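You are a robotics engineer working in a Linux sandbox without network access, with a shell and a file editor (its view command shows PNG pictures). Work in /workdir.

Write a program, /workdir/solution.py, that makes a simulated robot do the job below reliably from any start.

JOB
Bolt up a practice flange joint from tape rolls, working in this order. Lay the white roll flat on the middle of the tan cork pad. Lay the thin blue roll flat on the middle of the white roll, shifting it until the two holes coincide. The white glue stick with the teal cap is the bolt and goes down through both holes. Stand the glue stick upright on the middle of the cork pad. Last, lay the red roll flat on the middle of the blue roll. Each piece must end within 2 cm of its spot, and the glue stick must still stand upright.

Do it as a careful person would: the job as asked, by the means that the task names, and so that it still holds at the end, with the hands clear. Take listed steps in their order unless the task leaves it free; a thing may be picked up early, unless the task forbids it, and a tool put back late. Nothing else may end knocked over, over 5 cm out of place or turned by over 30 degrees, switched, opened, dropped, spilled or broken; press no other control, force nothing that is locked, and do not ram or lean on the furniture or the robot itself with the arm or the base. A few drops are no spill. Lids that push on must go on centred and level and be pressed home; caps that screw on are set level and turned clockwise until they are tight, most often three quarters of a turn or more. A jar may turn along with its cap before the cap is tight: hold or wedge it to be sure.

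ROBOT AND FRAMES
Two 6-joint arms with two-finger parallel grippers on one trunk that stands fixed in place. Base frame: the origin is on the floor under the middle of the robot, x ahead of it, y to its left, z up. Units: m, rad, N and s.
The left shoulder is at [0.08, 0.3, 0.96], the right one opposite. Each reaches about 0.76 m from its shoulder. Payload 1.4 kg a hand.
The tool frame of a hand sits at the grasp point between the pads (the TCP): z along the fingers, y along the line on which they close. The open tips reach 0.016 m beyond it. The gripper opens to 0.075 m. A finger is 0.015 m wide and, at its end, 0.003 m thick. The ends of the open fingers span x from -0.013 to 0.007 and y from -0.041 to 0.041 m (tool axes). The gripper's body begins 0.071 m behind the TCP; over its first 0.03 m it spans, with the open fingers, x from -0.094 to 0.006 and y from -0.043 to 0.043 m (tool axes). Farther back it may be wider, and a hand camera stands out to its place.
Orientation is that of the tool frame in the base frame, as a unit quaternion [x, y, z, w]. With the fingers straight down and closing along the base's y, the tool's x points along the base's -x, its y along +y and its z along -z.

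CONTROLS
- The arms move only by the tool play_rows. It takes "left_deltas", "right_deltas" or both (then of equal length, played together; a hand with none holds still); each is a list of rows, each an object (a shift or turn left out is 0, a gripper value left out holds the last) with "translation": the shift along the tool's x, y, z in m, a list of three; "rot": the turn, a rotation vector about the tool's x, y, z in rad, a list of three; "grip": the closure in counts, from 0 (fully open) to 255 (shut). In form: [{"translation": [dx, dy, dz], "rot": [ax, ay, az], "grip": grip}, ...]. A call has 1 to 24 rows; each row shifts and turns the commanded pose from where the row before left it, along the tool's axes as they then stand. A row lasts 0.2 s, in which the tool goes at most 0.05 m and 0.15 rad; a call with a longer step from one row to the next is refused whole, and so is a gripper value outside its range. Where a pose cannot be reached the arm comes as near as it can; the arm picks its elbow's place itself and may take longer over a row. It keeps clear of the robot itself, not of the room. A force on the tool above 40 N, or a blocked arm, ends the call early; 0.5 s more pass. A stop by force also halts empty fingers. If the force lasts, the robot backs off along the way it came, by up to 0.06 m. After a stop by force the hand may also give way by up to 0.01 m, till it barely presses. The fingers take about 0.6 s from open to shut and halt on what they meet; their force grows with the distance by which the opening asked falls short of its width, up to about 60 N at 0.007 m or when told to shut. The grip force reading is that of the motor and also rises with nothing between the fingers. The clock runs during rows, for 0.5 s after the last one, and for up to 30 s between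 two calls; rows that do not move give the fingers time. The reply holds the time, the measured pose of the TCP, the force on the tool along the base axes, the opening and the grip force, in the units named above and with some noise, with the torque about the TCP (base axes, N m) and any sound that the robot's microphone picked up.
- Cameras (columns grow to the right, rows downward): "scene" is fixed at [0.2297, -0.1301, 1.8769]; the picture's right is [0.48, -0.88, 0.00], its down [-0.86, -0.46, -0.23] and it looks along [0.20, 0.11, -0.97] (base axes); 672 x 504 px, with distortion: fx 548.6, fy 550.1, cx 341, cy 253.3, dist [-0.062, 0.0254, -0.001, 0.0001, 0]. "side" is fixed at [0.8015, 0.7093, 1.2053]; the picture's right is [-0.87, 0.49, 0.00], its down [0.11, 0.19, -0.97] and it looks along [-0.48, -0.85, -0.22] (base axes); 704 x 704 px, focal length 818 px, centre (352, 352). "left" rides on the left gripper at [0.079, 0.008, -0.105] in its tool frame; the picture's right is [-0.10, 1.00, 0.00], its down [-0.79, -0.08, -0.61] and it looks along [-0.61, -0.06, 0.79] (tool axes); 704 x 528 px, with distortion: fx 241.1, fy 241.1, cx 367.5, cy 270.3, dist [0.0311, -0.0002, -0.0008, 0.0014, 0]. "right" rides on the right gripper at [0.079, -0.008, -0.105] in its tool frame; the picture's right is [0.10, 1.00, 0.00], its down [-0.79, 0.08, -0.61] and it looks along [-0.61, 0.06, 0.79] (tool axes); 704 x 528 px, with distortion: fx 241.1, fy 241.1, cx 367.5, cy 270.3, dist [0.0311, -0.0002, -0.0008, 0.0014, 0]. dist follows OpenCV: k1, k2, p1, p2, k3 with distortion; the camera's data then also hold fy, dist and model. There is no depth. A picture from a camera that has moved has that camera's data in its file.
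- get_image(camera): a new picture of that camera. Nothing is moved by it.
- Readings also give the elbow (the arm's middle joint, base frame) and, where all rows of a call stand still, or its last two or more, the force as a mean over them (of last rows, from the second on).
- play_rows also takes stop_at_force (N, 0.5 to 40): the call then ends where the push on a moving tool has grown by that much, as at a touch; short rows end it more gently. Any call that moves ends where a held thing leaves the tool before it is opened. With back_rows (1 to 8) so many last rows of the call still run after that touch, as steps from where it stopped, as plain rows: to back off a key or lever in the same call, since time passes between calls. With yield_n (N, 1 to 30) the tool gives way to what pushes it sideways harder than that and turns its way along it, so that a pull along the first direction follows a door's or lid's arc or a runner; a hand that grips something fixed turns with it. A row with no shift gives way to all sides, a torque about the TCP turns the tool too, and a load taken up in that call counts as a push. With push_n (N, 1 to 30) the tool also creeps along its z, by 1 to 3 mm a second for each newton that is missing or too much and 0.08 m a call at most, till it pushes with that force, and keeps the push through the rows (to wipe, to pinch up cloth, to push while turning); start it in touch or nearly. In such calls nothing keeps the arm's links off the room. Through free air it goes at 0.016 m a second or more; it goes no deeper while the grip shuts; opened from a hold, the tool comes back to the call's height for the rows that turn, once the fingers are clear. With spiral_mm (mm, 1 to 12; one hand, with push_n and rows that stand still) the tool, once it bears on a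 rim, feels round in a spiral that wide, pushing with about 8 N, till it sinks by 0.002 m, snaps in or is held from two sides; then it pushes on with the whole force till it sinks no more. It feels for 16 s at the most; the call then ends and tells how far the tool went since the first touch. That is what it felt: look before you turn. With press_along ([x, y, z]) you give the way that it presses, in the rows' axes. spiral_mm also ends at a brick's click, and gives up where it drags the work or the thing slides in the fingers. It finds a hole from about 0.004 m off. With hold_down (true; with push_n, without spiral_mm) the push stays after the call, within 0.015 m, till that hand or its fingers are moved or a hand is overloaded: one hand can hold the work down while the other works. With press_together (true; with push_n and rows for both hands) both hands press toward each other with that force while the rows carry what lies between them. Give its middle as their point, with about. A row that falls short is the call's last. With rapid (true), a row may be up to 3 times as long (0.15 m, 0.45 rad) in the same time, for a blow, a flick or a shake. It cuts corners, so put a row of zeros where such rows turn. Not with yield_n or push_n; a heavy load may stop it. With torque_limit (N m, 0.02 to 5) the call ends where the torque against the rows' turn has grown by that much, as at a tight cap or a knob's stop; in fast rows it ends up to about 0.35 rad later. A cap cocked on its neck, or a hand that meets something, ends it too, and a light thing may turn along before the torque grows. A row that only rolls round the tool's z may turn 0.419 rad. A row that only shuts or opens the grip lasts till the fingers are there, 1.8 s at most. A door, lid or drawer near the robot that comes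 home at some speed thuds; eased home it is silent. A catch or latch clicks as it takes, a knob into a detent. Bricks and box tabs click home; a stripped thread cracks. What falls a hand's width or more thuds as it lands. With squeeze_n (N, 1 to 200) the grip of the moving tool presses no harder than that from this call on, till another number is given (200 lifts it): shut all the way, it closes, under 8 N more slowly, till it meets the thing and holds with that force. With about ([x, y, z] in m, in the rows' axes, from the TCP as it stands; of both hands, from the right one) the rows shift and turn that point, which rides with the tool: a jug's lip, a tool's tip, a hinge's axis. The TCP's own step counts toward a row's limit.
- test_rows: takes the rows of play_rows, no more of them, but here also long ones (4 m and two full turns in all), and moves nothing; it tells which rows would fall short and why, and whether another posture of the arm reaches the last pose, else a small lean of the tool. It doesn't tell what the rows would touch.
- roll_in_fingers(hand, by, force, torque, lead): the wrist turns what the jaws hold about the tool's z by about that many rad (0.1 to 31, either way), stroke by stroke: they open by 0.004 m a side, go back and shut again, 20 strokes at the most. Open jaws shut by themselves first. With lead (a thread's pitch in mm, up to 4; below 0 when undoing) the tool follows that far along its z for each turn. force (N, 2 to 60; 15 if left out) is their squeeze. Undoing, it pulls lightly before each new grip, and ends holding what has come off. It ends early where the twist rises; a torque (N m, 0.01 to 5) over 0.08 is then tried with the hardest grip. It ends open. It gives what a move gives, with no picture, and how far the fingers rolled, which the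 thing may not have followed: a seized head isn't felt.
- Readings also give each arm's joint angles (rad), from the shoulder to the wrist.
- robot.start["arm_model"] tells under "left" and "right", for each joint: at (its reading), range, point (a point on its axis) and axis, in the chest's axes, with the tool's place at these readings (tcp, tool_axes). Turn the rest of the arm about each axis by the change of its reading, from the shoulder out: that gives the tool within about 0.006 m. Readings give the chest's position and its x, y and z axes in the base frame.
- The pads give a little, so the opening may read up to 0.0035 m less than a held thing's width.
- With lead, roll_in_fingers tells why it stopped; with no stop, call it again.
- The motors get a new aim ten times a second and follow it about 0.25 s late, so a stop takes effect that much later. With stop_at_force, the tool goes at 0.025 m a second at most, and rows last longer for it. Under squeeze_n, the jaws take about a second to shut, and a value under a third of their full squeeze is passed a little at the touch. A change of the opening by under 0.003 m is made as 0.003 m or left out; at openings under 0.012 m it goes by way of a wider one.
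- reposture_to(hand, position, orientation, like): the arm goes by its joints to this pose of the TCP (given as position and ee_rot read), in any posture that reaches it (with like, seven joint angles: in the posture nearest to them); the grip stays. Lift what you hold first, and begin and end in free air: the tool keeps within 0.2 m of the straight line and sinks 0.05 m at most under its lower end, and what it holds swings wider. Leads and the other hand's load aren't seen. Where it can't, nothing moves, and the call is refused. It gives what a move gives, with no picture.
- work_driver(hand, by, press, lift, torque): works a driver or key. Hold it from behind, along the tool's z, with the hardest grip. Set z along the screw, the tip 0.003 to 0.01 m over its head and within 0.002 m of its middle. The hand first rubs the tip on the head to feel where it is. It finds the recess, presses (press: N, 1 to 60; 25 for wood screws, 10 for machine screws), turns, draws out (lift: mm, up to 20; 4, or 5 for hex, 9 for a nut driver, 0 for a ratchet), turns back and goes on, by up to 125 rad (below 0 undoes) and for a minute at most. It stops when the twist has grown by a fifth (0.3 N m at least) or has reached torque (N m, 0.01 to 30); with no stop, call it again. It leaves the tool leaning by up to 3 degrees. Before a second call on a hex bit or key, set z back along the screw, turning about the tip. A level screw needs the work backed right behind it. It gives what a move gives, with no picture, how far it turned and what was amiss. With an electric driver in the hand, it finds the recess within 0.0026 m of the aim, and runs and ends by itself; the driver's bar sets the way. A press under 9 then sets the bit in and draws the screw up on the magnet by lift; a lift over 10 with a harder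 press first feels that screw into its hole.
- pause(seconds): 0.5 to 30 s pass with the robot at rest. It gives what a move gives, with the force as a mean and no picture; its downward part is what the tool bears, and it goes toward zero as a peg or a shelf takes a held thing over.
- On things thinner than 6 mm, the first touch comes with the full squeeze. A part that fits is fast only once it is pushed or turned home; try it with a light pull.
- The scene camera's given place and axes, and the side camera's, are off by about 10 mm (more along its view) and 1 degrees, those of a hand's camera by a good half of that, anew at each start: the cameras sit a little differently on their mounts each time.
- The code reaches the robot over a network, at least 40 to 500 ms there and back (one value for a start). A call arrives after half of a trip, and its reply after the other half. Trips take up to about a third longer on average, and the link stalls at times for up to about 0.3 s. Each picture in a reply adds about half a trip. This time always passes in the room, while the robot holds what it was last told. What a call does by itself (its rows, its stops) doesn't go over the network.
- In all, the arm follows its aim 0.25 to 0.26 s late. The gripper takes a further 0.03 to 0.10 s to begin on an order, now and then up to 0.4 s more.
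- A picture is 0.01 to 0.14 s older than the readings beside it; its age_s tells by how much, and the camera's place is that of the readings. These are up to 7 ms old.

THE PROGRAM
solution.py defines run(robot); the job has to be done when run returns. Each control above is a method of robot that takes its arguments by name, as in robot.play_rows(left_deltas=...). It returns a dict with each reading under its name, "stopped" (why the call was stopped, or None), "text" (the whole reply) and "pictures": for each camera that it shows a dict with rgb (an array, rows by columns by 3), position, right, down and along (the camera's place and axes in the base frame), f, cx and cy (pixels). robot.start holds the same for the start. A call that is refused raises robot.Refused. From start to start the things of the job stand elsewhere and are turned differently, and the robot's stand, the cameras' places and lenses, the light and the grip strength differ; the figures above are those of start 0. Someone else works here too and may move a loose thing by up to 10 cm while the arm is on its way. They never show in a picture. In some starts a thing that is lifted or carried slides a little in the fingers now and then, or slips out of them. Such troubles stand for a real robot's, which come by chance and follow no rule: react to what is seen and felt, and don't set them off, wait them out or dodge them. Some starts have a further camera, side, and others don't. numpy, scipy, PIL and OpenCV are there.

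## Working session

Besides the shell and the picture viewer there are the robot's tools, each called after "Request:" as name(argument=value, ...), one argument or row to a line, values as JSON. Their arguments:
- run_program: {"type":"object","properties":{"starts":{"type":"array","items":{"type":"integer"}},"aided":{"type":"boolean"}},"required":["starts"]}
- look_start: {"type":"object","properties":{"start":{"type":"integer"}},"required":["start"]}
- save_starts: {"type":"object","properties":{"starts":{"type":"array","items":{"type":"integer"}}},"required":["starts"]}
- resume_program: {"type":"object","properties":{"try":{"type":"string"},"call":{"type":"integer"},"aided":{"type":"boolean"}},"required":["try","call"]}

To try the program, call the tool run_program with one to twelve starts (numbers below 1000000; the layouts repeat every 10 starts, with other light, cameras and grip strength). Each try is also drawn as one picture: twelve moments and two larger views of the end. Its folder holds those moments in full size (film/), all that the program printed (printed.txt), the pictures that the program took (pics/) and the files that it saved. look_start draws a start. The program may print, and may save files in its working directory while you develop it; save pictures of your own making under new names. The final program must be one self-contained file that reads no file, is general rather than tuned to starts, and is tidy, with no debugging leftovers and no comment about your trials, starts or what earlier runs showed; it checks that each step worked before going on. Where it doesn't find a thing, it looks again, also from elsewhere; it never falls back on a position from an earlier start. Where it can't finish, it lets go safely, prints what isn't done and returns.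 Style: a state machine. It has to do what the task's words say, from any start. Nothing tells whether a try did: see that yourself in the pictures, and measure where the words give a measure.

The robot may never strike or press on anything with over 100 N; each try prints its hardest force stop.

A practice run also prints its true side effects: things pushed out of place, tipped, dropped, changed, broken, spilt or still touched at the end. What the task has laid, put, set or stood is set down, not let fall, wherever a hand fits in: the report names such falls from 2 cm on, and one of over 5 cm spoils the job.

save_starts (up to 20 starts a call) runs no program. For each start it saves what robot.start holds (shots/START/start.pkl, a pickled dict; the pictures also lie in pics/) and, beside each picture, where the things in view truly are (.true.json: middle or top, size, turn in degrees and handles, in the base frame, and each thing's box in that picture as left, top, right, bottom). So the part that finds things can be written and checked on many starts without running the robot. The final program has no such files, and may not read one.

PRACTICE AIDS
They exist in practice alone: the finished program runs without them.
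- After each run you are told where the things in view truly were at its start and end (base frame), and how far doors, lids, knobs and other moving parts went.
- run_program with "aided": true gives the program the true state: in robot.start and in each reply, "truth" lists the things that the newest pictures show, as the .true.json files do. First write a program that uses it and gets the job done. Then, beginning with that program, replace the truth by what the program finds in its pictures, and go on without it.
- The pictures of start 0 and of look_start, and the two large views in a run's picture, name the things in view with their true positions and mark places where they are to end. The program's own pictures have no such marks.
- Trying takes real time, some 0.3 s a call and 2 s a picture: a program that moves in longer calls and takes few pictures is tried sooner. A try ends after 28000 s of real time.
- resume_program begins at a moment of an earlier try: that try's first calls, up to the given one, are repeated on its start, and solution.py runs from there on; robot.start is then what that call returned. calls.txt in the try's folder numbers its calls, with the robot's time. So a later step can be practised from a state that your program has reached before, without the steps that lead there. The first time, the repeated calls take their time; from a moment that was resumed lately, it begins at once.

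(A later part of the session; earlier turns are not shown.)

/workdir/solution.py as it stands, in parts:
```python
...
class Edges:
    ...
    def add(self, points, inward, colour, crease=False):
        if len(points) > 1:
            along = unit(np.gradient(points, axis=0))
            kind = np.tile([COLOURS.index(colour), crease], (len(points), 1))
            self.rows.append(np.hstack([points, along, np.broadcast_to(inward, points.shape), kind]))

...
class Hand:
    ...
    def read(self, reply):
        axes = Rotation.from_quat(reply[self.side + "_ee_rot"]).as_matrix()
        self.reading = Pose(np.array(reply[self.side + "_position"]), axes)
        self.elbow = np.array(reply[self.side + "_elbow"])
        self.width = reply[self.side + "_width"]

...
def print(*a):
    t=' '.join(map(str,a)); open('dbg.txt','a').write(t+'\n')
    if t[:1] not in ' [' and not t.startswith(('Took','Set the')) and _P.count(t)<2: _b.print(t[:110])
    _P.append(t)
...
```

```bash
cd /workdir/dev && cat build.sh && ls && ./build.sh final && grep -n -i "shim\|dbg\|quit" ../solution.py; wc ../solution.py; python -m pyflakes ../solution.py
```

```text
#!/bin/bash
cd /workdir/dev; cat p[0-9]_*.py > ../solution.py; if [ "$1" != final ]; then cat shim.py $1 >> ../solution.py; fi; python -m pyflakes ../solution.py 2>/dev/null | head; python -c "import ast;ast.parse(open('/workdir/solution.py').read())"
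arm.py
base.py
build.sh
calls.py
col.py
data.py
e1.py
e10.py
e2.py
e3.py
e4.py
e5.py
e6.py
e7.py
e8.py
e9.py
ed.py
fing.py
kin.py
lib.py
mont.py
old007.py
p0_head.py
p1_vision.py
p2_map.py
p3_arm.py
p4_plan.py
p5_job.py
quit.py
replay.py
rp.py
sab.py
sab2.py
shim.py
show.sh
slant.py
sol009.py
t1.py
t_63.py
t_case.py
t_case2.py
t_cmd.py
t_costs.py
t_fallen.py
t_find.py
t_grips.py
t_hand.py
t_lag.py
t_layouts.py
t_light.py
t_ly2.py
t_lying.py
t_map.py
t_osc.py
t_pad.py
t_park.py
t_plan.py
t_reach.py
t_s1.py
t_scene.py
t_st.py
t_st2.py
t_stick.py
t_zoom.py
 1772 10258 86081 ../solution.py
python3.13: No module named pyflakes
```

```bash
cd /workdir && cat > dev/lint.py <<'EOF'
import ast, builtins, symtable, sys, re
src=open('/workdir/solution.py').read()
tree=ast.parse(src)
top=symtable.symtable(src,'s','exec')
defined={s.get_name() for s in top.get_symbols() if s.is_assigned() or s.is_imported() or s.is_namespace()}
used=set()
def walk(t):
    for s in t.get_symbols():
        if s.is_referenced() and (s.is_global() or t is top):
            used.add(s.get_name())
            if s.get_name() not in defined and not hasattr(builtins,s.get_name()):
                print('undefined',s.get_name(),'in',t.get_name())
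    for c in t.get_children(): walk(c)
walk(top)
print('unused globals',sorted(defined-used))
for f in ast.walk(tree):
    if isinstance(f,ast.FunctionDef):
        st={n.id for n in ast.walk(f) if isinstance(n,ast.Name) and isinstance(n.ctx,ast.Store)}
        ld={n.id for n in ast.walk(f) if isinstance(n,ast.Name) and isinstance(n.ctx,ast.Load)}
        args={a.arg for a in f.args.args}
        for n in sorted((st|args)-ld-{'_','self'}): print('unused local',n,'in',f.name)
attrs_l={n.attr for n in ast.walk(tree) if isinstance(n,ast.Attribute) and isinstance(n.ctx,ast.Load)}
attrs_s={n.attr for n in ast.walk(tree) if isinstance(n,ast.Attribute) and isinstance(n.ctx,ast.Store)}
print('attrs stored, never loaded',attrs_s-attrs_l)
for c in ast.walk(tree):
    if isinstance(c,ast.ClassDef):
        for m in c.body:
            if isinstance(m,ast.FunctionDef) and m.name not in attrs_l and not m.name.startswith('__'): print('unused method',c.name,m.name)
print('long',[i+1 for i,l in enumerate(src.split('\n')) if len(l)>120])
EOF
python dev/lint.py; sed -n 1,480p solution.py
```

```text
unused globals ['run']
attrs stored, never loaded set()
long []
"""Bolts up a practice flange joint: white roll, blue roll, glue stick and red roll on a cork pad.

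The overhead camera keeps a map of the bench. Each hand's camera measures a part relative to the
fingers just before they take it or set it down. A state machine looks, takes the first step of
the job that is not done, does it and looks again.
"""
from collections import Counter
from copy import copy
from dataclasses import dataclass

import cv2
import numpy as np
from scipy.spatial.transform import Rotation

UP = np.array([0.0, 0.0, 1.0])
BENCH_Z = 0.90
BORE = 0.0384
WALL = 0.045  # from a roll's axis to the middle of its pinched wall
RADIUS = {"white": 0.055, "blue": 0.056, "red": 0.055, "stick": 0.0121, "pad": 0.068}
CORE = {"white": 0.039, "blue": 0.041, "red": 0.039}  # where the tape ends and the card core begins
HEIGHT = {"white": 0.048, "blue": 0.025, "red": 0.048, "stick": 0.097, "pad": 0.008}
PAD_HALF = np.array([0.060, 0.045])
CAP_LENGTH = 0.0386
BAND = (0.0156, 0.019)  # the teal ring on the stick, from its foot
ROLLS = ("white", "blue", "red")

STEPS = ("white", "blue", "stick", "red")
SUPPORT = {"white": "pad", "blue": "white", "stick": "pad", "red": "blue"}
LANDMARK = {"white": "pad", "blue": "white", "stick": "blue", "red": "blue"}
ENTRY = {"white": 0.055, "blue": 0.018, "stick": 0.087, "red": 0.037}  # the straight way down
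LABEL = {"white": "white roll", "blue": "blue roll", "red": "red roll", "stick": "glue stick",
         "pad": "cork pad"}


class Trouble(Exception):
    """A step did not go as planned."""


# ---------------------------------------------------------------------------------- geometry

def unit(v):
    return v / (np.linalg.norm(v, axis=-1, keepdims=True) + 1e-12)


def turn(vector):
    vector = np.asarray(vector, float)
    return Rotation.from_rotvec(vector.reshape(-1, 3)).as_matrix().reshape(vector.shape + (3,))


def rotvec(matrix):
    return Rotation.from_matrix(matrix.reshape(-1, 3, 3)).as_rotvec().reshape(matrix.shape[:-1])


def about(axis, angle):
    """Turns by one or many angles about the x (0), y (1) or z (2) axis."""
    return turn(np.multiply.outer(angle, np.eye(3)[axis]))


def rotate(matrix, vector):
    return np.einsum("...ij,...j->...i", matrix, vector)


def swing(a, b):
    """The shortest turn that takes direction a to direction b."""
    normal = np.cross(a, b)
    return turn(unit(normal) * np.arctan2(np.linalg.norm(normal), a @ b))


def heading(angle):
    return np.stack([np.cos(angle), np.sin(angle), np.zeros_like(angle)], axis=-1)


def pointing(bearing, tilt):
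    """Tool axes with the fingers tilted from straight down toward a bearing, closing level."""
    return about(2, bearing) @ about(1, np.pi - tilt)


def apart(a, b):
    """Level distance between points."""
    return np.linalg.norm(a[..., :2] - b[..., :2], axis=-1)


def ramp(x, low, high):
    return np.clip((x - low) / (high - low), 0.0, 1.0)


def corner_distance(beside, above):
    """Signed distance from a block, given the distances beyond its side and beyond its top."""
    inside = np.minimum(np.maximum(beside, above), 0)
    return np.sqrt(np.maximum(beside, 0) ** 2 + np.maximum(above, 0) ** 2) + inside


def ball_distance(balls, points):
    """Signed distance from the nearest of some balls (x, y, z, radius)."""
    return np.min(np.linalg.norm(points[..., None, :] - balls[:, :3], axis=-1) - balls[:, 3], axis=-1, initial=1.0)


def spread(shift, twist):
    """The covariance of a shift and a turn with these standard deviations."""
    return np.diag(np.append(np.broadcast_to(shift, 3), np.broadcast_to(twist, 3)) ** 2)


def lever(arm):
    """Maps a shift and a turn about one point to those about a point at an arm from it."""
    return np.block([[np.eye(3), np.cross(np.eye(3), arm).T], [np.zeros((3, 3)), np.eye(3)]])


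@dataclass
class Pose:
    """One pose or an array of poses."""
    p: np.ndarray
    R: np.ndarray

    def __matmul__(self, other):
        return Pose(self.p + rotate(self.R, other.p), self.R @ other.R)

    def __getitem__(self, index):
        return Pose(self.p[index], self.R[index])

    def inverse(self):
        return Pose(-self.R.T @ self.p, self.R.T)

    def apply(self, points):
        offset = self.p if self.p.ndim == 1 else self.p[..., None, :]
        return points @ np.swapaxes(self.R, -1, -2) + offset

    def carry(self, balls):
        return np.column_stack([self.apply(balls[:, :3]), balls[:, 3]])

    def shifted(self, by):
        return Pose(self.p + by, self.R)

    def toward(self, other, shares):
        shares = np.asarray(shares)[..., None]
        return Pose(self.p + shares * (other.p - self.p),
                    self.R @ turn(shares * rotvec(self.R.T @ other.R)))

    def distance(self, other):
        """How far and by what angle another pose lies from this one."""
        return np.linalg.norm(other.p - self.p), np.linalg.norm(rotvec(self.R.T @ other.R))

    @property
    def axis(self):
        return self.R[..., 2]

    @property
    def lean(self):
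        return np.arccos(np.clip(self.R[..., 2, 2], -1.0, 1.0))

    @property
    def level(self):
        return self.lean < 0.03


ORIGIN = Pose(np.zeros(3), np.eye(3))


# ------------------------------------------------------------------------------------ vision

COLOURS = ("white", "blue", "red", "teal", "white top", "blue top", "red top", "teal top", "tan", "dark")
FEWEST_EDGES = 20


def balanced(rgb):
    """The picture with the room's greys made neutral and of a set brightness."""
    pixels = rgb[::6, ::6].reshape(-1, 3) + 4.0
    pixels = pixels[(pixels.max(axis=1) < 250) & (pixels.min(axis=1) > 30)]
    tints, grey = np.log(pixels / pixels[:, 1:2]), np.zeros(3)
    for width in (0.15, 0.1, 0.07, 0.07, 0.05):
        weights = np.exp(-0.5 * np.sum((tints - grey) ** 2, axis=1) / width ** 2)
        grey = weights @ tints / weights.sum()
    gain = np.exp(-grey) * np.clip(200 / np.percentile(pixels[weights > 0.3, 1], 90), 0.8, 1.6)
    return np.minimum(rgb * gain, 255 * gain.min()).astype(np.float32)


def colour_maps(rgb):
    """How well each pixel fits each of COLOURS, from 0 to 1."""
    r, g, b = np.moveaxis(rgb + 4.0, -1, 0)
    u, v = np.log(r / g), np.log(b / g)
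    bright = rgb.max(axis=-1)
    sides = [
        ramp(np.abs(u - 0.03), 0.19, 0.12) * ramp(np.abs(v + 0.05), 0.23, 0.15) * ramp(g, 45, 75),
        ramp(v - u, 0.15, 0.33) * ramp(v, 0.08, 0.18) * ramp(bright, 12, 25),
        ramp(u + 0.5 * (v + 0.05).clip(-0.2, 0.3), 0.38, 0.58) * ramp(bright, 22, 40),
        ramp(u, -0.20, -0.38) * ramp(np.abs(v), 0.26, 0.15),
    ]
    glare = 0.8 * ramp(bright, 140, 185)
    lost_red = 0.1 * ramp(bright / bright.max(), 0.88, 0.96)  # overexposed cork turns yellow
    tan = ramp(u + v, -0.03, -0.11) * ramp(u + lost_red, 0.0, 0.06) * ramp(u, 0.58, 0.43) * ramp(g, 45, 70)
    dark = ramp(bright, 130, 85) * ramp(np.abs(u), 0.6, 0.4) * ramp(np.abs(v), 0.8, 0.55)
    return np.array(sides + [np.maximum(side, glare) for side in sides] + [tan, dark], np.float32)


def camera_pose(picture):
    axes = np.array([picture["right"], picture["down"], picture["along"]]).T
    return Pose(np.array(picture["position"], float), turn(rotvec(axes)))


class View:
    """One picture, with its camera's pose in the frame in which things are to be measured."""

    def __init__(self, picture, camera):
        self.rgb = cv2.GaussianBlur(balanced(picture["rgb"]), (0, 0), 0.7)
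        self.tone = np.sqrt(self.rgb)
        self.colour = colour_maps(self.rgb)
        self.hidden = np.zeros(self.rgb.shape[:2], np.uint8)
        self.camera = camera
        self.focal = np.array([picture["f"], picture.get("fy", picture["f"])])
        self.centre = np.array([picture["cx"], picture["cy"]])
        self.dist = np.array(picture.get("dist", np.zeros(5)), float)

    def project(self, points):
        local = (points - self.camera.p) @ self.camera.R
        depth = np.maximum(local[..., 2], 1e-3)
        x, y = np.clip(local[..., 0] / depth, -2, 2), np.clip(local[..., 1] / depth, -2, 2)
        k1, k2, p1, p2, k3 = self.dist
        r2 = x * x + y * y
        gain = 1 + r2 * (k1 + r2 * (k2 + r2 * k3))
        bent = np.stack([x * gain + 2 * p1 * x * y + p2 * (r2 + 2 * x * x),
                         y * gain + p1 * (r2 + 2 * y * y) + 2 * p2 * x * y], axis=-1)
        return bent * self.focal + self.centre

    def sample(self, layer, pixels):
        """Values of a layer at a two-dimensional array of pixels; zero outside the picture."""
        return cv2.remap(layer, pixels.astype(np.float32), None, cv2.INTER_LINEAR)

    def frames(self, pixels):
        return np.all((pixels > 3) & (pixels < np.array(self.hidden.shape[::-1]) - 4), axis=-1)

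    def shows(self, pixels):
        rows, cols = self.hidden.shape
        x, y = np.moveaxis(np.rint(pixels).astype(int), -1, 0)
        return self.frames(pixels) & (self.hidden[y.clip(0, rows - 1), x.clip(0, cols - 1)] == 0)

    def hide(self, points, grow=3):
        """Masks the outline of a convex body that stands in front of what is sought."""
        hull = cv2.convexHull(np.rint(self.project(points)).astype(np.int32))
        cv2.fillConvexPoly(self.hidden, hull, 1)
        cv2.polylines(self.hidden, [hull], True, 1, 2 * grow)


class Edges:
    """Points along the visible edges of a model, each with the colour that lies on its inside."""

    def __init__(self):
        self.rows = []

    def add(self, points, inward, colour, crease=False):
        if len(points) > 1:
            along = unit(np.gradient(points, axis=0))
            kind = np.tile([COLOURS.index(colour), crease], (len(points), 1))
            self.rows.append(np.hstack([points, along, np.broadcast_to(inward, points.shape), kind]))

    def line(self, a, b, count, inward, colour, crease=False):
        shares = (np.arange(count)[:, None] + 0.5) / count
        self.add(a + shares * (b - a), inward, colour, crease)

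    def arc(self, radius, z, start, end, count, inward, colour, crease=False):
        """inward: the radial and the axial part of the way from the edge into the colour."""
        angles = start + (end - start) * (np.arange(count) + 0.5) / max(count, 1)
        radial = np.column_stack([np.cos(angles), np.sin(angles), np.zeros(count)])
        self.add(radius * radial + z * UP, inward[0] * radial + inward[1] * UP, colour, crease)

    def table(self):
        return np.vstack(self.rows)


def cylinder_sides(edges, eye, radius, low, high, count, colour):
    """Adds the two side outlines; returns the bearing of the eye and the half arc that faces it."""
    bearing = np.arctan2(eye[1], eye[0])
    half = np.arccos(min(1.0, radius / (np.hypot(eye[0], eye[1]) + 1e-9)))
    if half > 0.3:
        for angle in (bearing - half, bearing + half):
            out = heading(angle)
            edges.line(radius * out + low * UP, radius * out + high * UP, count, -out, colour)
    return bearing, half


def roll_edges(name, eye):
    edges, radius, top = Edges(), RADIUS[name], HEIGHT[name] / 2
    distance = np.linalg.norm(eye)
    flank = np.hypot(eye[0], eye[1]) / distance * HEIGHT[name] / distance
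    bearing, half = cylinder_sides(edges, eye, radius, -top, top, int(min(12, 60 * flank)), name)
    near, count = (bearing - half, bearing + half), int(22 * half)
    edges.arc(radius, -top, *near, count, (-0.05, 1), name)
    face = ramp((eye[2] - top) / distance, 0.05, 0.4)  # how open the top face lies to the eye
    edges.arc(radius, top, near[1], near[0] + 2 * np.pi, int(22 * (np.pi - half) * face), (-1, 0), name + " top")
    edges.arc(CORE[name], top, 0, 2 * np.pi, int(44 * face), (1, 0), name + " top")
    if flank > 0.06:
        edges.arc(radius, top, *near, count, (0, -1), name, crease=eye[2] > top - 0.05 * distance)
    return edges.table()


def stick_edges(eye, sunk):
    """Little but the top is seen from straight above, or when the stick is sunk in the shade of a roll's hole."""
    edges, radius, top = Edges(), RADIUS["stick"], HEIGHT["stick"] / 2
    top_only = sunk or np.hypot(eye[0], eye[1]) < 0.17 * eye[2]
    seam = top - (0.024 if top_only else CAP_LENGTH)
    bearing, half = cylinder_sides(edges, eye, radius, seam, top - 0.004, 8 if top_only else 12, "teal")
    near = (bearing - 0.8 * half, bearing + 0.8 * half)
    far = (bearing + half, bearing - half + 2 * np.pi)
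    edges.arc(radius - 0.0015, top - 0.001, *(far if eye[2] > top else near), 8, (-0.3, -1), "teal top")
    if top_only:
        edges.arc(radius - 0.0008, top - 0.001, 0, 2 * np.pi, 20, (-1, 0), "teal top", crease=True)
        return edges.table()
    cylinder_sides(edges, eye, radius, -top + 0.002, seam, 14, "white")
    edges.arc(radius, seam, *near, 8, (0, 1), "teal")
    edges.arc(radius, -top, *near, 8, (0, 1), "white")
    if np.linalg.norm(eye) < 0.25:
        edges.arc(radius, BAND[0] - top, *near, 5, (0, -1), "white")
        edges.arc(radius, BAND[1] - top, *near, 5, (0, 1), "white")
    return edges.table()


def pad_edges():
    edges = Edges()
    corners = np.array([[1, 1, 1], [-1, 1, 1], [-1, -1, 1], [1, -1, 1]]) * np.append(PAD_HALF, HEIGHT["pad"] / 2)
    for a, b in zip(corners, np.roll(corners, -1, axis=0)):
        edges.line(a, b, 24, unit(np.cross(UP, b - a)), "tan")
    return edges.table()


def finger_edges(width, mirror):
    """The outline of the open fingers in the tool frame; the left gripper mirrors the right one."""
    edges = Edges()
    for side in (-1, 1):
        def at(x, y, z):
            return np.array([x, side * (width / 2 + y), z])
        inward = np.array([0.0, -side, 0.0])
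        edges.line(at(0.0062, 0.002, 0.017), at(0.0067, 0.0071, -0.0123), 10, inward, "dark")
        edges.line(at(0.0067, 0.0071, -0.0123), at(0.0061, 0.0237, -0.0503), 14, inward, "dark")
        edges.line(at(-0.0079, 0.0, 0.0128), at(-0.0452, 0.002, -0.0282), 14, -inward, "dark")
    rack = np.array([0.0076, mirror * (0.013 - width / 2), -0.064])
    edges.line(rack, rack + [0, mirror * 0.016, 0], 8, -UP, "dark")
    return edges.table()


def part_distance(name, pose, points):
    """The signed distance of points from a part, taken as a slab, a tube or a cylinder."""
    arm = points - pose.p
    if name == "pad":
        return corner_distance((np.abs(arm @ pose.R[:, :2]) - PAD_HALF).max(axis=-1), arm[..., 2] - HEIGHT[name] / 2)
    along = arm @ pose.axis
    out = np.sqrt(np.maximum(np.einsum("...i,...i", arm, arm) - along ** 2, 0))
    beside = np.maximum(out - RADIUS[name], BORE - out if name in ROLLS else -1.0)
    return corner_distance(beside, np.abs(along) - HEIGHT[name] / 2)


def part_model(name, others=()):
    """The part's edges as seen from an eye; others: (name, pose in its frame) of what may hide them."""
    sunk = any(other in ROLLS and np.linalg.norm(pose.p) < BORE for other, pose in others)

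    def model(eye):
        table = roll_edges(name, eye) if name in ROLLS else stick_edges(eye, sunk) if name == "stick" else pad_edges()
        for other, pose in others:
            points = table[:, None, :3]
            rays = unit(eye - points)
            reach = np.sum((pose.p - points) * rays, axis=-1, keepdims=True) + np.linspace(-0.06, 0.06, 25)[:, None]
            gaps = part_distance(other, pose, points + reach.clip(0.002, np.linalg.norm(eye)) * rays)
            table = table[gaps.min(axis=1) > -0.0003]
        return table
    return model


def laid_out(view, model, pose):
    """The model's edge points at a pose: places, pixels, outward picture normals and kinds."""
    table = model(pose.inverse().apply(view.camera.p))
    points = pose.apply(table[:, :3])
    pixels = view.project(points)
    along = unit(view.project(points + 1e-4 * table[:, 3:6] @ pose.R.T) - pixels)
    inward = view.project(points + 1e-4 * table[:, 6:9] @ pose.R.T) - pixels
    normals = along[:, ::-1] * [1, -1]
    normals *= -np.sign(np.sum(normals * inward, axis=1, keepdims=True))
    return points, pixels, normals, table[:, 9].astype(int), table[:, 10] > 0


def edge_strength(view, inner, outer, colour, crease):
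    """How much pairs of pixels look like the two sides of an edge; edge points run along axis 0."""
    own_in, own_out = np.zeros(inner.shape[:2]), np.zeros(inner.shape[:2])
    for k in np.unique(colour):
        own_in[colour == k] = view.sample(view.colour[k], inner[colour == k])
        own_out[colour == k] = view.sample(view.colour[k], outer[colour == k])
    step = np.linalg.norm(view.sample(view.tone, inner) - view.sample(view.tone, outer), axis=-1)
    alike = np.where(crease[:, None], 0.0, 0.45 * own_out)
    return own_in * (1 - alike) * step / (step + 1.2) * view.shows(inner) * view.shows(outer)


def search(view, model, pose, doubt):
    """Samples poses round a guess; returns the few that fit best and how many pixels they may be off."""
    points, pixels, normals, colour, crease = laid_out(view, model, pose)
    if view.shows(pixels).sum() < FEWEST_EDGES:
        return [pose], 3.0
    thin = slice(None, None, 2)
    arms, normals, shape = (points - pose.p)[thin, None], normals[thin, None], np.linalg.cholesky(doubt).T
    random = np.random.default_rng(0)
    trials, reach = 1.3 * random.normal(size=(2500, 6)), None
    for stage, share in enumerate((0.4, 0.16, 0.0)):
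        moves = trials @ shape
        moved = view.project(arms + np.cross(moves[:, 3:], arms) + moves[:, :3] + pose.p)
        reach = reach or np.clip(0.6 * np.median(np.abs(np.sum((moved - pixels[thin, None]) * normals, -1))), 3, 10)
        gap = max(2.0, reach * (1 - 0.25 * stage))
        score = edge_strength(view, moved - gap * normals, moved + gap * normals, colour[thin], crease[thin])
        best = trials[np.argsort(0.003 * np.sum(trials ** 2, axis=1) - score.mean(axis=0))[:20]]
        trials = np.vstack([best, np.repeat(best, 40, axis=0) + share * random.normal(size=(800, 6))])
    return [Pose(pose.p + move[:3], turn(move[3:]) @ pose.R) for move in best[[0, 6, 19]] @ shape] + [pose], reach


def find_edges(view, pixels, normals, colour, crease, reach):
    """For each edge point, how far along its normal the picture's edge lies, and how clear it is."""
    steps = np.arange(-reach - 1, reach + 1.01, 0.5)
    line = pixels[:, None] + steps[:, None] * normals[:, None]
    across = normals[:, None]
    slope = np.linalg.norm(view.sample(view.tone, line + across) - view.sample(view.tone, line - across),
                           axis=-1)
    strength = edge_strength(view, line - 2.2 * across, line + 2.2 * across, colour, crease)
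    peak = (slope >= np.roll(slope, 1, axis=1)) & (slope > np.roll(slope, -1, axis=1))
    peak[:, [0, -1]] = False
    merit = strength * peak * slope / (slope + 0.6)
    k = np.argmax(merit * np.exp(-0.5 * (steps / reach) ** 2), axis=1).clip(1, len(steps) - 2)
    rows = np.arange(len(k))
    before, at, after = slope[rows, k - 1], slope[rows, k], slope[rows, k + 1]
    offset = steps[k] + 0.25 * (after - before) / np.maximum(2 * at - before - after, 1e-6)
    return offset.clip(-reach - 1, reach + 1), ramp(merit[rows, k], 0.05, 0.3)


@dataclass
class Fit:
    pose: Pose
    shown: int  # how many of the model's edge points are in view
    hits: float  # how many of these lie on an edge of the picture
    change: np.ndarray  # the shift and the turn from the guess
    doubt: np.ndarray  # their covariance
    surprise: float  # their size, against what was expected

    @property
    def share(self):
        return self.hits / max(self.shown, FEWEST_EDGES)

    @property
    def clear(self):
        return self.share > 0.55 + 0.008 * self.surprise

    @property
    def merit(self):
        return self.hits - 0.4 * (self.shown - self.hits) - 0.5 * self.surprise


def refine(views, pose, guess, doubt, reach):
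    """Draws the models of (view, model) pairs that share one pose onto the pictures' edges."""
    prior = np.linalg.inv(doubt)
    for reach in (reach, reach, 0.7 * reach, 0.5 * reach, 3, 2.5, 2.5):
        reach = max(reach, 2.5)
        slopes, offsets, weights, shown = [np.zeros((0, 6))], [[]], [[]], 0
        for view, model in views:
            points, pixels, normals, colour, crease = laid_out(view, model, pose)
            if not view.shows(pixels).any():
                continue
            offset, weight = find_edges(view, pixels, normals, colour, crease, reach)
            shift = np.stack([np.sum((view.project(points + 1e-5 * e) - pixels) * normals, axis=1)
                              for e in np.eye(3)], axis=1) / 1e-5
            slopes.append(np.hstack([shift, np.cross(points - pose.p, shift)]))
            offsets.append(offset)
            weights.append(weight)
            shown += view.shows(pixels).sum()
        slope, offset, weight = (np.concatenate(a) for a in (slopes, offsets, weights))
        change, step = np.append(pose.p - guess.p, rotvec(pose.R @ guess.R.T)), np.zeros(6)
        for scale in (0.7 * reach, 0.4 * reach, 0.3 * reach):
            trust = 0.15 * weight / (1 + ((offset - slope @ step) / scale) ** 2) ** 2
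            information = slope.T @ (trust[:, None] * slope) + prior
            step = np.linalg.solve(information, slope.T @ (trust * offset) - prior @ change)
        pose, change = Pose(pose.p + step[:3], turn(step[3:]) @ pose.R), change + step
    hits = np.sum(weight * ramp(np.abs(offset - slope @ step), 2.2, 1.2))
    return Fit(pose, shown, hits, change, np.linalg.inv(information), change @ prior @ change)


def locate(view, model, guess, doubt):
    """The best fit of a model near a guess; doubt is the covariance of its shift and turn."""
    starts, reach = search(view, model, guess, doubt)
    return max((refine([(view, model)], start, guess, doubt, reach) for start in starts), key=lambda fit: fit.merit)
```

```bash
cd /workdir && sed -n 481,1000p solution.py
```

```text
# ------------------------------------------------------------------------- the map of the bench

CELL = 0.0025
GRID_X, GRID_Y = np.meshgrid(np.arange(0.2, 1.05, CELL), np.arange(-0.7, 0.7, CELL), indexing="ij")
SMALL_THINGS, LARGE_THINGS = 0.04, 0.11  # how high unknown things are taken to be


def resting(name, xy, floor, R=ORIGIN.R):
    return Pose(np.array([xy[0], xy[1], floor + HEIGHT[name] / 2]), R)


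def seat_height(name):
    """The height on which a part stands in the finished joint."""
    return seat_height(SUPPORT[name]) + HEIGHT[SUPPORT[name]] if name in SUPPORT else BENCH_Z


def skin(name, pose):
    """Points all over a part."""
    circle = heading(np.arange(24) * np.pi / 12)
    if name == "pad":
        rim = np.array([[1, 1, 0], [-1, 1, 0], [-1, -1, 0], [1, -1, 0]]) * np.append(PAD_HALF, 0)
    else:
        rim = np.vstack([RADIUS[name] * circle, WALL * circle]) if name in ROLLS else RADIUS[name] * circle
    return pose.apply(np.vstack([rim + share * HEIGHT[name] * UP for share in np.linspace(-0.5, 0.5, 7)]))


def underside(name, pose):
    return skin(name, pose)[:, 2].min()


def plane_pixels(view, z):
    return view.project(np.dstack([GRID_X, GRID_Y, np.full(GRID_X.shape, z)]))


def cells(points):
    i = np.rint((points[..., 0] - GRID_X[0, 0]) / CELL).astype(int).clip(0, GRID_X.shape[0] - 1)
    j = np.rint((points[..., 1] - GRID_Y[0, 0]) / CELL).astype(int).clip(0, GRID_X.shape[1] - 1)
    return i, j


def gap_to(mask):
    """Each cell's distance from the nearest cell of a mask."""
    gaps = cv2.distanceTransform((~mask).astype(np.uint8), cv2.DIST_L2, cv2.DIST_MASK_PRECISE)
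    return np.minimum(gaps * CELL, 1.0)


def without_slivers(mask, radius):
    return mask & (gap_to(gap_to(~mask) > radius) <= 1.5 * radius)


def hull_of(mask):
    hull = np.zeros(mask.shape, np.uint8)
    if mask.any():
        cv2.fillConvexPoly(hull, cv2.convexHull(cv2.findNonZero(mask.astype(np.uint8))), 1)
    return hull > 0


def templates(name, level):
    """(yaw, template) pairs: positive where the part's colour lies, negative round it."""
    x, y = np.meshgrid(*[np.arange(-36, 37) * CELL] * 2, indexing="ij")
    r = np.hypot(x, y)
    if name == "pad":
        shapes = []
        for yaw in np.radians(np.arange(0, 180, 12)):
            out = np.maximum(np.abs(x * np.cos(yaw) + y * np.sin(yaw)) - PAD_HALF[0],
                             np.abs(y * np.cos(yaw) - x * np.sin(yaw)) - PAD_HALF[1])
            shapes.append((yaw, out < 0, (out > 0.002) & (out < 0.015)))
    elif name == "stick":
        shapes = [(0.0, r < 0.011, (r > 0.032) & (r < 0.05))]
    elif level:
        face = (r > BORE + 0.002) & (r < RADIUS[name])
        shapes = [(0.0, face, (r < 0.034) | (np.abs(r - 0.074) < 0.006))]
    else:
        shapes = [(0.0, r < 0.06, np.abs(r - 0.084) < 0.006)]
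    return [(yaw, (on / on.sum() - off / off.sum()).astype(np.float32)) for yaw, on, off in shapes]


def candidates(view, name, floor, region=True, level=True):
    """Up to two poses, resting at a given height, at which the picture looks most like the part."""
    layer = view.colour[COLOURS.index({"pad": "tan", "stick": "teal"}.get(name, name))] * (view.hidden == 0)
    if name == "white":
        layer = layer * ramp(view.rgb[..., 1], 110, 210)
    top = floor + HEIGHT[name] - (CAP_LENGTH / 2 if name == "stick" else 0.0)
    layer = view.sample(layer, plane_pixels(view, top))
    shapes = templates(name, level)
    scores = region * np.array([cv2.filter2D(layer, -1, t, borderType=cv2.BORDER_CONSTANT) for _, t in shapes])
    found = []
    while len(found) < 2 and scores.max() > (0.25 if level else 0.15):
        k, i, j = np.unravel_index(np.argmax(scores), scores.shape)
        found.append(resting(name, (GRID_X[i, j], GRID_Y[i, j]), floor, about(2, shapes[k][0])))
        scores[:, max(i - 16, 0):i + 17, max(j - 16, 0):j + 17] = 0
    return found


def tumbled(view, name, upright):
    """The leaning or lying poses that fit best where the picture has the colour of an upright part."""
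    patch = (HEIGHT[name] - CAP_LENGTH) / 2 * UP if name == "stick" else np.zeros(3)
    steps = np.arange(-6, 7) * (0.002 if name == "stick" else 0.004)
    shifts = np.array([[x, y, 0.0] for x in steps for y in steps])
    found = []
    for lean in np.radians(np.arange(12, 92, 13)):
        for bearing in np.linspace(0, 2 * np.pi, round(32 * np.sin(lean)), endpoint=False):
            R = turn(lean * heading(bearing))
            pose = Pose(upright.apply(patch) - R @ patch, R)
            points, _, normals, colour, crease = laid_out(view, part_model(name), pose)
            pixels, across = view.project(points[:, None] + shifts), 2 * normals[:, None]
            score = np.sum(edge_strength(view, pixels - across, pixels + across, colour, crease) - 0.15, axis=0)
            found.append((score.max(), pose.shifted(shifts[score.argmax()])))
    return [pose for _, pose in sorted(found, key=lambda pair: -pair[0])[:5]]


def convincing(name, fit):
    return fit.share > ({"stick": 0.45, "pad": 0.66}.get(name, 0.55) if fit.pose.level else 0.7)


def map_doubt(pose):
    """How well the overhead camera places a part; it can't tell the height of one that is propped up."""
    if pose.level:
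        return spread([0.0025, 0.0025, 0.0012], [0.008, 0.008, 0.02])
    return spread([0.006, 0.006, 0.003 if pose.lean > 1.4 else 0.018], 0.07)


def overhead_pose(picture):
    """The fixed camera's pose, raised or lowered till the parts' sizes put them on the bench."""
    view, errors = View(picture, camera_pose(picture)), []
    for name in ("white", "red", "pad"):
        for guess in candidates(view, name, BENCH_Z)[:1]:
            fit = locate(view, part_model(name), guess, spread([0.004, 0.004, 0.02], [0.004, 0.004, 0.1]))
            if convincing(name, fit):
                errors.append(fit.pose.p[2] - guess.p[2])
    return view.camera.shifted(-np.median(errors or [0.0]) * UP)


class Bench:
    """Where the parts lie, and where other things take up room."""

    def __init__(self):
        self.parts = {}
        self.wood = None
        self.places = np.zeros(GRID_X.shape, bool)  # where parts have been seen
        self.bare = np.zeros(GRID_X.shape, bool)  # where the bench's wood has been seen
        self.things = np.zeros(GRID_X.shape, bool)
        self.usable = np.ones(GRID_X.shape, bool)  # where a part may be
        self.edge_gap = np.zeros(GRID_X.shape)
        self.thing_gaps = []
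        self.other_hand = np.zeros((0, 4))  # as balls, while it is over the bench

    def without(self, name):
        bench = copy(self)
        bench.parts = {other: pose for other, pose in self.parts.items() if other != name}
        return bench

    def beside(self, balls):
        bench = copy(self)
        bench.other_hand = balls
        return bench

    def in_joint(self, pose):
        return "pad" in self.parts and apart(pose.p, self.parts["pad"].p) < 0.04

    def seat(self, name):
        """Where a part belongs: on its support, or where that is going to be."""
        support = self.parts.get(SUPPORT[name])
        below = support if support and self.in_joint(support) else self.parts["pad"]
        return resting(name, below.p, seat_height(name))

    def covers(self, name):
        """The parts that lie or lean on this one."""
        pose = self.parts[name]
        return [other for other, place in self.without(name).parts.items()
                if (place.p[2] > pose.p[2] + 0.02 if place.level == pose.level else pose.level)
                and part_distance(name, pose, skin(other, place)).min() < 0.004]

    def miss(self, name):
        """How far a part lies from its spot; infinite unless it rests level at the right height."""
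        if name not in self.parts or "pad" not in self.parts:
            return np.inf
        pose, seat = self.parts[name], self.seat(name)
        level = pose.lean < 0.1 and abs(pose.p[2] - seat.p[2]) < 0.006
        return apart(pose.p, seat.p) if level else np.inf

    def model(self, name, pose):
        """The edge model of a part at a pose, less what the other parts hide."""
        return part_model(name, [(other, pose.inverse() @ place) for other, place in self.parts.items()
                                 if other not in (name, "pad")])

    def overlap(self, name, poses):
        """How deep a part at these poses would reach into the other parts; below zero, its gap from them."""
        gaps = [part_distance(other, place, skin(name, poses)).min(axis=-1)
                for other, place in self.without(name).parts.items()]
        return -np.min(gaps, axis=0) if gaps else -np.ones(poses.p.shape[:-1])

    def settled(self, name, pose, eye):
        """The lowest free pose along the line of sight."""
        ray = (eye - pose.p) / (eye - pose.p)[2]
        poses = pose.shifted((BENCH_Z - underside(name, pose) + np.arange(0, 0.14, 0.002)[:, None]) * ray)
        return Pose(poses.p[np.argmax(self.overlap(name, poses) < 0.003)], pose.R)

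    def propped(self, name, pose):
        """Whether a part that is not level lies on its side or leans on another."""
        points = skin(name, pose)
        raised = points[points[:, 2] > points[:, 2].min() + 0.007]
        gaps = [part_distance(other, place, raised).min() for other, place in self.without(name).parts.items()]
        return pose.lean > 1.4 or min(gaps, default=1.0) < 0.005

    def likelihood(self, name, fit):
        """A fit's merit, less if the part would lie inside another one or lean on nothing."""
        weight = 1.0 if fit.pose.level else 0.85 if self.propped(name, fit.pose) else 0.3
        return fit.merit * weight * (0.7 if name != "pad" and self.overlap(name, fit.pose) > 0.0055 else 1.0)

    def level_fit(self, view, name, guess, doubt=0.0):
        shift = 0.007 if name == "stick" else 0.004
        doubt = spread(np.array([shift, shift, 0.001]) + doubt, np.array([0.004, 0.004, 0.1]) + 4 * doubt)
        fit = locate(view, self.model(name, guess), guess, doubt)
        fit.pose = Pose(np.append(fit.pose.p[:2], guess.p[2]), swing(fit.pose.axis, UP) @ fit.pose.R)
        return fit

    def level_fits(self, view, name, doubt):
        floors = [(BENCH_Z, self.usable)]
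        for other, place in self.without(name).parts.items():
            if place.level and (other == "pad" or other in ROLLS and name in ROLLS):
                near = np.hypot(GRID_X - place.p[0], GRID_Y - place.p[1]) < 0.055
                floors.append((place.p[2] + HEIGHT[other] / 2, near))
        return [self.level_fit(view, name, guess, doubt)
                for floor, region in floors for guess in candidates(view, name, floor, region)]

    def tumbled_fits(self, view, name, doubt):
        doubt = spread(0.004 + doubt, 0.1)
        for upright in candidates(view, name, BENCH_Z, self.usable, level=False):
            for pose in tumbled(view, name, upright):
                for _ in range(2):
                    guess = self.settled(name, pose, view.camera.p)
                    fit = refine([(view, self.model(name, guess))], guess, guess, doubt, 3)
                    pose = fit.pose
                if name in ROLLS and pose.axis[2] < 0:
                    fit.pose = Pose(pose.p, pose.R @ about(0, np.pi))
                yield fit

    def find(self, view, name, doubt=0.0):
        """Looks for a part all over a picture, whose camera's pose may be off by some doubt."""
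        def best(fits):
            return max((fit for fit in fits if convincing(name, fit) and self.usable[cells(fit.pose.p)]),
                       default=None, key=lambda fit: self.likelihood(name, fit))

        fit = best(self.level_fits(view, name, doubt))
        if name != "pad" and (fit is None or fit.share < 0.7 or self.likelihood(name, fit) < fit.merit):
            fit = best([*filter(None, [fit]), *self.tumbled_fits(view, name, doubt)])
        return fit and fit.pose

    def update(self, view, name):
        """Maps a part anew, unless an arm or a roll on top of it hides its place."""
        known = self.parts.get(name)
        covers = self.covers(name) if known else []
        in_sight = view.shows(view.project(skin(name, known))).mean() if known else 1.0
        if in_sight < 0.7 or any(cover in ROLLS and self.parts[cover].level for cover in covers):
            return
        fit = known and known.level and self.level_fit(view, name, known)
        pose = fit.pose if fit and fit.share > (0.6 if name == "stick" else 0.7) else self.find(view, name)
        if pose and (in_sight > 0.9 or apart(pose.p, known.p) < 0.12):
            self.parts[name] = pose
        elif known and not covers and in_sight > 0.9:
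            del self.parts[name]

    def map_things(self, view):
        """Finds the bench's front and left edges, and marks what is neither bare wood nor a part."""
        for name, pose in self.parts.items():
            view.hide(skin(name, pose))
        pixels = plane_pixels(view, BENCH_Z)
        seen = view.shows(pixels)
        r, g, b = np.moveaxis(np.log(view.sample(view.rgb, pixels) + 4.0), -1, 0)
        tint = np.dstack([r - g, b - g, g])
        self.places[cells(np.array([pose.p for pose in self.parts.values()]))] = True
        if self.wood is None:
            self.wood = np.median(tint[seen & (gap_to(hull_of(self.places)) < 0.07)], axis=0)
        redder, bluer, lighter = np.moveaxis(tint - self.wood, -1, 0)
        wooden = (np.abs(redder - 0.03) < 0.17) & (np.abs(bluer) < 0.25) & (np.abs(lighter + 0.35) < 0.75)
        bare = without_slivers(seen & wooden & (redder > -0.07) & (lighter > -0.5), 0.008)
        _, labels, stats, _ = cv2.connectedComponentsWithStats(bare.astype(np.uint8))
        self.bare |= labels == 1 + np.argmax(stats[1:, cv2.CC_STAT_AREA])
        columns = cells(np.array([[0.0, -0.1], [0.0, 0.1]]))[1]
        right, left = GRID_X[hull_of(self.bare)[:, columns].argmax(axis=0), 0]
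        slant = (left - right) / 0.2
        along = GRID_Y + slant * GRID_X
        self.edge_gap = np.minimum(GRID_X - (left + right) / 2 - slant * GRID_Y, along[self.bare].max() - along)
        self.things = np.where(seen, ~wooden, self.things) | ~view.frames(pixels)
        things = without_slivers(self.things & (self.edge_gap > 0), 0.008)
        large = without_slivers(gap_to(gap_to(things) > 0.02) > 0.02, 0.06)
        self.thing_gaps = [(gap_to(things), SMALL_THINGS), (gap_to(large), LARGE_THINGS)]
        self.usable = (self.edge_gap > -0.03) & (~large | (gap_to(self.bare) < 0.02) | (gap_to(self.places) < 0.06))

    def clearance(self, points, skip=()):
        """The distance of points from the bench and from all that is on it; the thin pad counts as bench."""
        height = points[..., 2] - BENCH_Z
        nearest, index = np.minimum(height, ball_distance(self.other_hand, points)), cells(points)
        for gap, tall in self.thing_gaps:
            nearest = np.minimum(nearest, corner_distance(gap[index] - CELL, height - tall))
        for name, pose in self.parts.items():
            if name not in (*skip, "pad"):
                nearest = np.minimum(nearest, part_distance(name, pose, points))
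        return nearest

    def room_for(self, name, places):
        """The free margin round a part that would stand on the bare bench at these places."""
        index = cells(places)
        room = np.minimum(self.edge_gap[index], self.thing_gaps[0][0][index])
        for other, pose in self.parts.items():
            if other != name:
                room = np.minimum(room, apart(places, pose.p) - RADIUS[other])
        return room - RADIUS[name]


# ------------------------------------------------------------------------------------- the arms

FULL_OPENING = 0.075
RELEASE = 0.02  # how far the fingers open to let go
GRIPPED = {"white": (0.010, 0.028), "blue": (0.010, 0.028), "red": (0.010, 0.028), "stick": (0.017, 0.034)}
SQUEEZE = {"white": 200, "blue": 200, "red": 200, "stick": 35}
ELBOW_BEND = 0.24  # the elbow's reading when the arm is straight
PLAY = np.array([3.5, 12.5, 9.0, 6.0, 4.5, 4.5]) * 1e-3  # by how much each joint trails its aim
STRETCH = np.array([0.0, -0.49, 1.0, -0.51, 0.0, 0.0])  # bends the elbow with the hand staying in line
PARK = (35, 0.25, 1.00, 12)  # degrees outward, reach, height and degrees of tilt
LOOKOUTS = ((-15, 0.32, 1.07, 38), (-35, 0.36, 1.09, 48), (5, 0.36, 1.09, 48))
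FINGER_BALLS = np.array([[0.000, 0.002, 0.010, 0.006], [0.000, 0.003, -0.010, 0.006],
                         [-0.003, 0.007, -0.031, 0.009], [-0.007, 0.012, -0.055, 0.013],
                         [-0.028, 0.003, -0.022, 0.007], [-0.050, 0.008, -0.055, 0.014]])
BODY_BALLS = np.array([[x, y, -0.085, 0.016] for x in (-0.010, -0.044, -0.078) for y in (-0.03, 0.0, 0.03)]
                      + [[-0.044, 0, -0.120, 0.034], [-0.044, 0, -0.166, 0.042], [0.020, 0, -0.115, 0.010],
                         [0.048, 0, -0.113, 0.010], [0.083, 0, -0.111, 0.019]])


def hand_balls(width):
    """The gripper and its camera as balls (x, y, z, radius) in the tool frame."""
    finger = FINGER_BALLS + [0, width / 2, 0, 0]
    return np.vstack([finger, finger * [1, -1, 1, 1], BODY_BALLS])


def part_balls(name, pose):
    radius = 0.012
    levels = np.linspace(-1, 1, round(HEIGHT[name] / 2 / radius)) * (HEIGHT[name] / 2 - radius)
    rim = (RADIUS[name] - radius) * heading(np.arange(12 if name in ROLLS else 1) * np.pi / 6)
    centres = pose.apply(np.vstack([rim + level * UP for level in levels]))
    return np.column_stack([centres, np.full(len(centres), radius)])


def box_round(centres, radius):
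    return np.vstack([centres + side * radius * axis for side in (-1, 1) for axis in np.eye(3)])


def hover(tool):
    """The pose from which the open fingers slide on to a grasp, and to which they return."""
    closing = tool.R[..., 1]
    return tool.shifted(0.05 * unit(unit(UP - closing[..., 2:] * closing) - tool.axis))


class Chain:
    """Kinematics of an arm: swivel, shoulder, elbow, wrist pitch, wrist yaw and roll."""

    def __init__(self, model, chest):
        point, axis = np.array(model["point"]) + chest, np.array(model["axis"])
        upper, fore = point[3] - point[1], point[4] - point[3]
        self.base = np.append(point[0, :2], point[1, 2])
        self.out = apart(point[1], point[0])
        self.links = np.linalg.norm([upper, fore, np.cross(point[5] - point[4], axis[5])], axis=1)
        wrist = point[6] + axis[6] * ((point[5] - point[6]) @ axis[6])
        self.wrist = np.array(model["tool_axes"]) @ (wrist - np.array(model["tcp"]) - chest)
        self.low = np.array([-1.5, -1.5, 0.2, -1.52, -1.52, -2.04])
        self.high = np.array([1.5, 2.04, 2.78, 1.52, 1.52, 2.04])

    def solve(self, pose):
        """Joint angles for poses, and how far (m) each pose lies inside the arm's reach."""
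        upper, fore, hand = self.links
        wrist = pose.p + pose.R @ self.wrist - self.base
        swivel = np.arctan2(wrist[..., 1], wrist[..., 0])
        local = about(2, -swivel) @ pose.R
        pitch = np.arctan2(local[..., 0, 2], local[..., 2, 2]) % (2 * np.pi)
        yaw = np.arcsin(local[..., 1, 2].clip(-1, 1))
        roll = np.arctan2(local[..., 1, 0], local[..., 1, 1])
        out = np.hypot(wrist[..., 0], wrist[..., 1]) - self.out - hand * np.sin(pitch)
        up = wrist[..., 2] - hand * np.cos(pitch)
        span = np.hypot(out, up)
        elbow = np.arccos(((span ** 2 - upper ** 2 - fore ** 2) / (2 * upper * fore)).clip(-1, np.cos(self.low[2])))
        shoulder = np.arctan2(out, up) - np.arctan2(fore * np.sin(elbow), upper + fore * np.cos(elbow))
        joints = np.stack([swivel, shoulder, elbow, pitch - shoulder - elbow - ELBOW_BEND, yaw, roll], axis=-1)
        margin = np.minimum(joints - self.low + [0, 0, 1, 0, 0, 0], self.high - joints).min(axis=-1)
        return joints, np.minimum(upper + fore - 0.003 - span, 0.2 * margin)

    def pose(self, joints):
        swivel, shoulder, elbow, bend, yaw, roll = joints.clip(self.low, self.high).T
        angles = np.cumsum([shoulder, elbow, bend + ELBOW_BEND], axis=0)
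        wrist = np.stack([self.out + self.links @ np.sin(angles), 0 * swivel, self.links @ np.cos(angles)], axis=-1)
        R = about(2, swivel) @ about(1, angles[2]) @ about(0, -yaw) @ about(2, roll)
        return Pose(self.base + rotate(about(2, swivel), wrist) - R @ self.wrist, R)


class Hand:
    """One arm. Poses given to it and by it are in the map's frame; the readings differ a little."""

    def __init__(self, robot, side):
        self.robot, self.side = robot, side
        self.outward = 1 if side == "left" else -1
        self.chain = Chain(robot.start["arm_model"][side], np.array(robot.start["chest position"]))
        self.read(robot.start)
        self.command = self.reading
        self.adrift = False  # a stop leaves the commanded pose only roughly known
        self.grip = 0
        self.driven = np.zeros(6)  # the side from which each joint was last moved
        self.droop = np.zeros(6)
        self.offset = np.zeros(6)  # shift and turn from the reading to the true pose
        self.doubt = spread(0.018, 0.04)
        self.mount = self.given_mount = self.reading.inverse() @ camera_pose(robot.start["pictures"][side])
        self.held, self.hold = None, None

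    def read(self, reply):
        axes = Rotation.from_quat(reply[self.side + "_ee_rot"]).as_matrix()
        self.reading = Pose(np.array(reply[self.side + "_position"]), axes)
        self.elbow = np.array(reply[self.side + "_elbow"])
        self.width = reply[self.side + "_width"]

    @property
    def pose(self):
        return self.as_mapped(self.reading)

    @property
    def shoulder(self):
        return self.chain.base + self.offset[:3]

    @property
    def parked(self):
        return self.pose.distance(self.station(*PARK))[0] < 0.06

    @property
    def bite(self):
        """How far the fingertips reach below the top of the held part."""
        tips = self.hold.inverse().apply(np.array([[0.0065, 0.0, 0.016], [-0.0065, 0.0, 0.016]]))
        return HEIGHT[self.held] / 2 - tips[:, 2].min()

    def as_mapped(self, pose):
        return Pose(pose.p + self.offset[:3], turn(self.offset[3:]) @ pose.R)

    def as_read(self, pose):
        return Pose(pose.p - self.offset[:3], turn(-self.offset[3:]) @ pose.R)

    def slack(self, poses):
        return self.chain.solve(self.as_read(poses))[1]

    def sweep(self, goal, shares):
        """Poses on the way to a goal with all joints turning evenly."""
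        start, end = (self.chain.solve(pose)[0] for pose in (self.reading, self.as_read(goal)))
        return self.as_mapped(self.chain.pose(start + np.outer(shares, end - start)))

    def station(self, outward, reach, height, tilt):
        """A pose at a bearing from the shoulder, counted away from the robot's middle."""
        bearing = self.outward * np.radians(outward)
        place = self.chain.base * [1, 1, 0] + reach * heading(bearing) + height * UP
        return Pose(place + self.offset[:3], pointing(bearing, np.radians(tilt)))

    def balls(self):
        balls = hand_balls(self.width)
        return np.vstack([balls, part_balls(self.held, self.hold)]) if self.held else balls

    def play(self, rows, **options):
        reply = self.robot.play_rows(**{self.side + "_deltas": rows}, **options)
        self.read(reply)
        if reply["stopped"] or "out of reach" in reply["text"]:
            self.command, self.driven, self.adrift = self.reading, np.zeros(6), True
            raise Trouble(f"the {self.side} arm stopped: {reply['stopped'] or 'out of reach'}")

    def follow(self, path, step=0.03, free=True):
        """Moves through poses, aiming beyond them by the joints' play and droop."""
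        joints = self.chain.solve(self.reading)[0]
        rows = []
        for k, pose in enumerate(path):
            previous, joints = joints, self.chain.solve(self.as_read(pose))[0]
            self.driven = np.clip(self.driven + (joints - previous) / 0.003, -1, 1)
            aim = self.chain.pose(joints + self.droop + PLAY * self.driven)
            way, angle = self.command.distance(aim)
            length = max(way / step, angle / (4 * step), angle / 0.14)
            if length < 0.5 and k < len(path) - 1:
                continue
            count = max(1, int(np.ceil(length)))
            for point in self.command.toward(aim, np.arange(1, count + 1) / count):
                row = self.command.inverse() @ point
                rows.append({"translation": row.p.tolist(), "rot": rotvec(row.R).tolist(), "grip": self.grip})
                self.command = point
        for k in range(0, len(rows), 24):
            self.play(rows[k:k + 24])
        if free:
            implied = self.chain.solve(self.reading)[0] + PLAY * self.driven
            if self.adrift and len(rows) > 8:
                self.command, self.adrift = self.chain.pose(implied), False
            lag = self.chain.solve(self.command)[0] - implied
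            self.droop = np.clip(lag - (lag[2] - np.clip(lag[2], -0.03, 0.03)) * STRETCH, -0.07, 0.07)

    def move(self, goal, within=0.002, step=0.02):
        """Goes straight to a pose and corrects until the readings show it."""
        way, angle = self.pose.distance(goal)
        count = 1 + int(max(way / 0.015, angle / 0.06))
        self.follow(list(self.pose.toward(goal, np.arange(1, count + 1) / count)), step)
        nearest = self.chain.pose(self.chain.solve(self.as_read(goal))[0])
        for attempt in range(3):
            way, angle = self.reading.distance(nearest)
            if way < within and angle < 10 * within:
                return
            if attempt and self.reading.p[2] > nearest.p[2] + 0.012:
                raise Trouble(f"the {self.side} hand is held up")
            self.follow([goal], step)

    def set_width(self, width, **options):
        self.grip = int(np.clip(round(255 * (1 - width / FULL_OPENING)), 0, 255))
        self.play([{"grip": self.grip}], **options)

    def grips(self, name):
        return GRIPPED[name][0] < self.width < GRIPPED[name][1]

    def shut_on(self, name, pose):
        self.set_width(0.0, squeeze_n=SQUEEZE[name])
        if not self.grips(name):
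            raise Trouble(f"the fingers missed the {LABEL[name]}")
        self.held, self.hold = name, self.pose.inverse() @ pose
```

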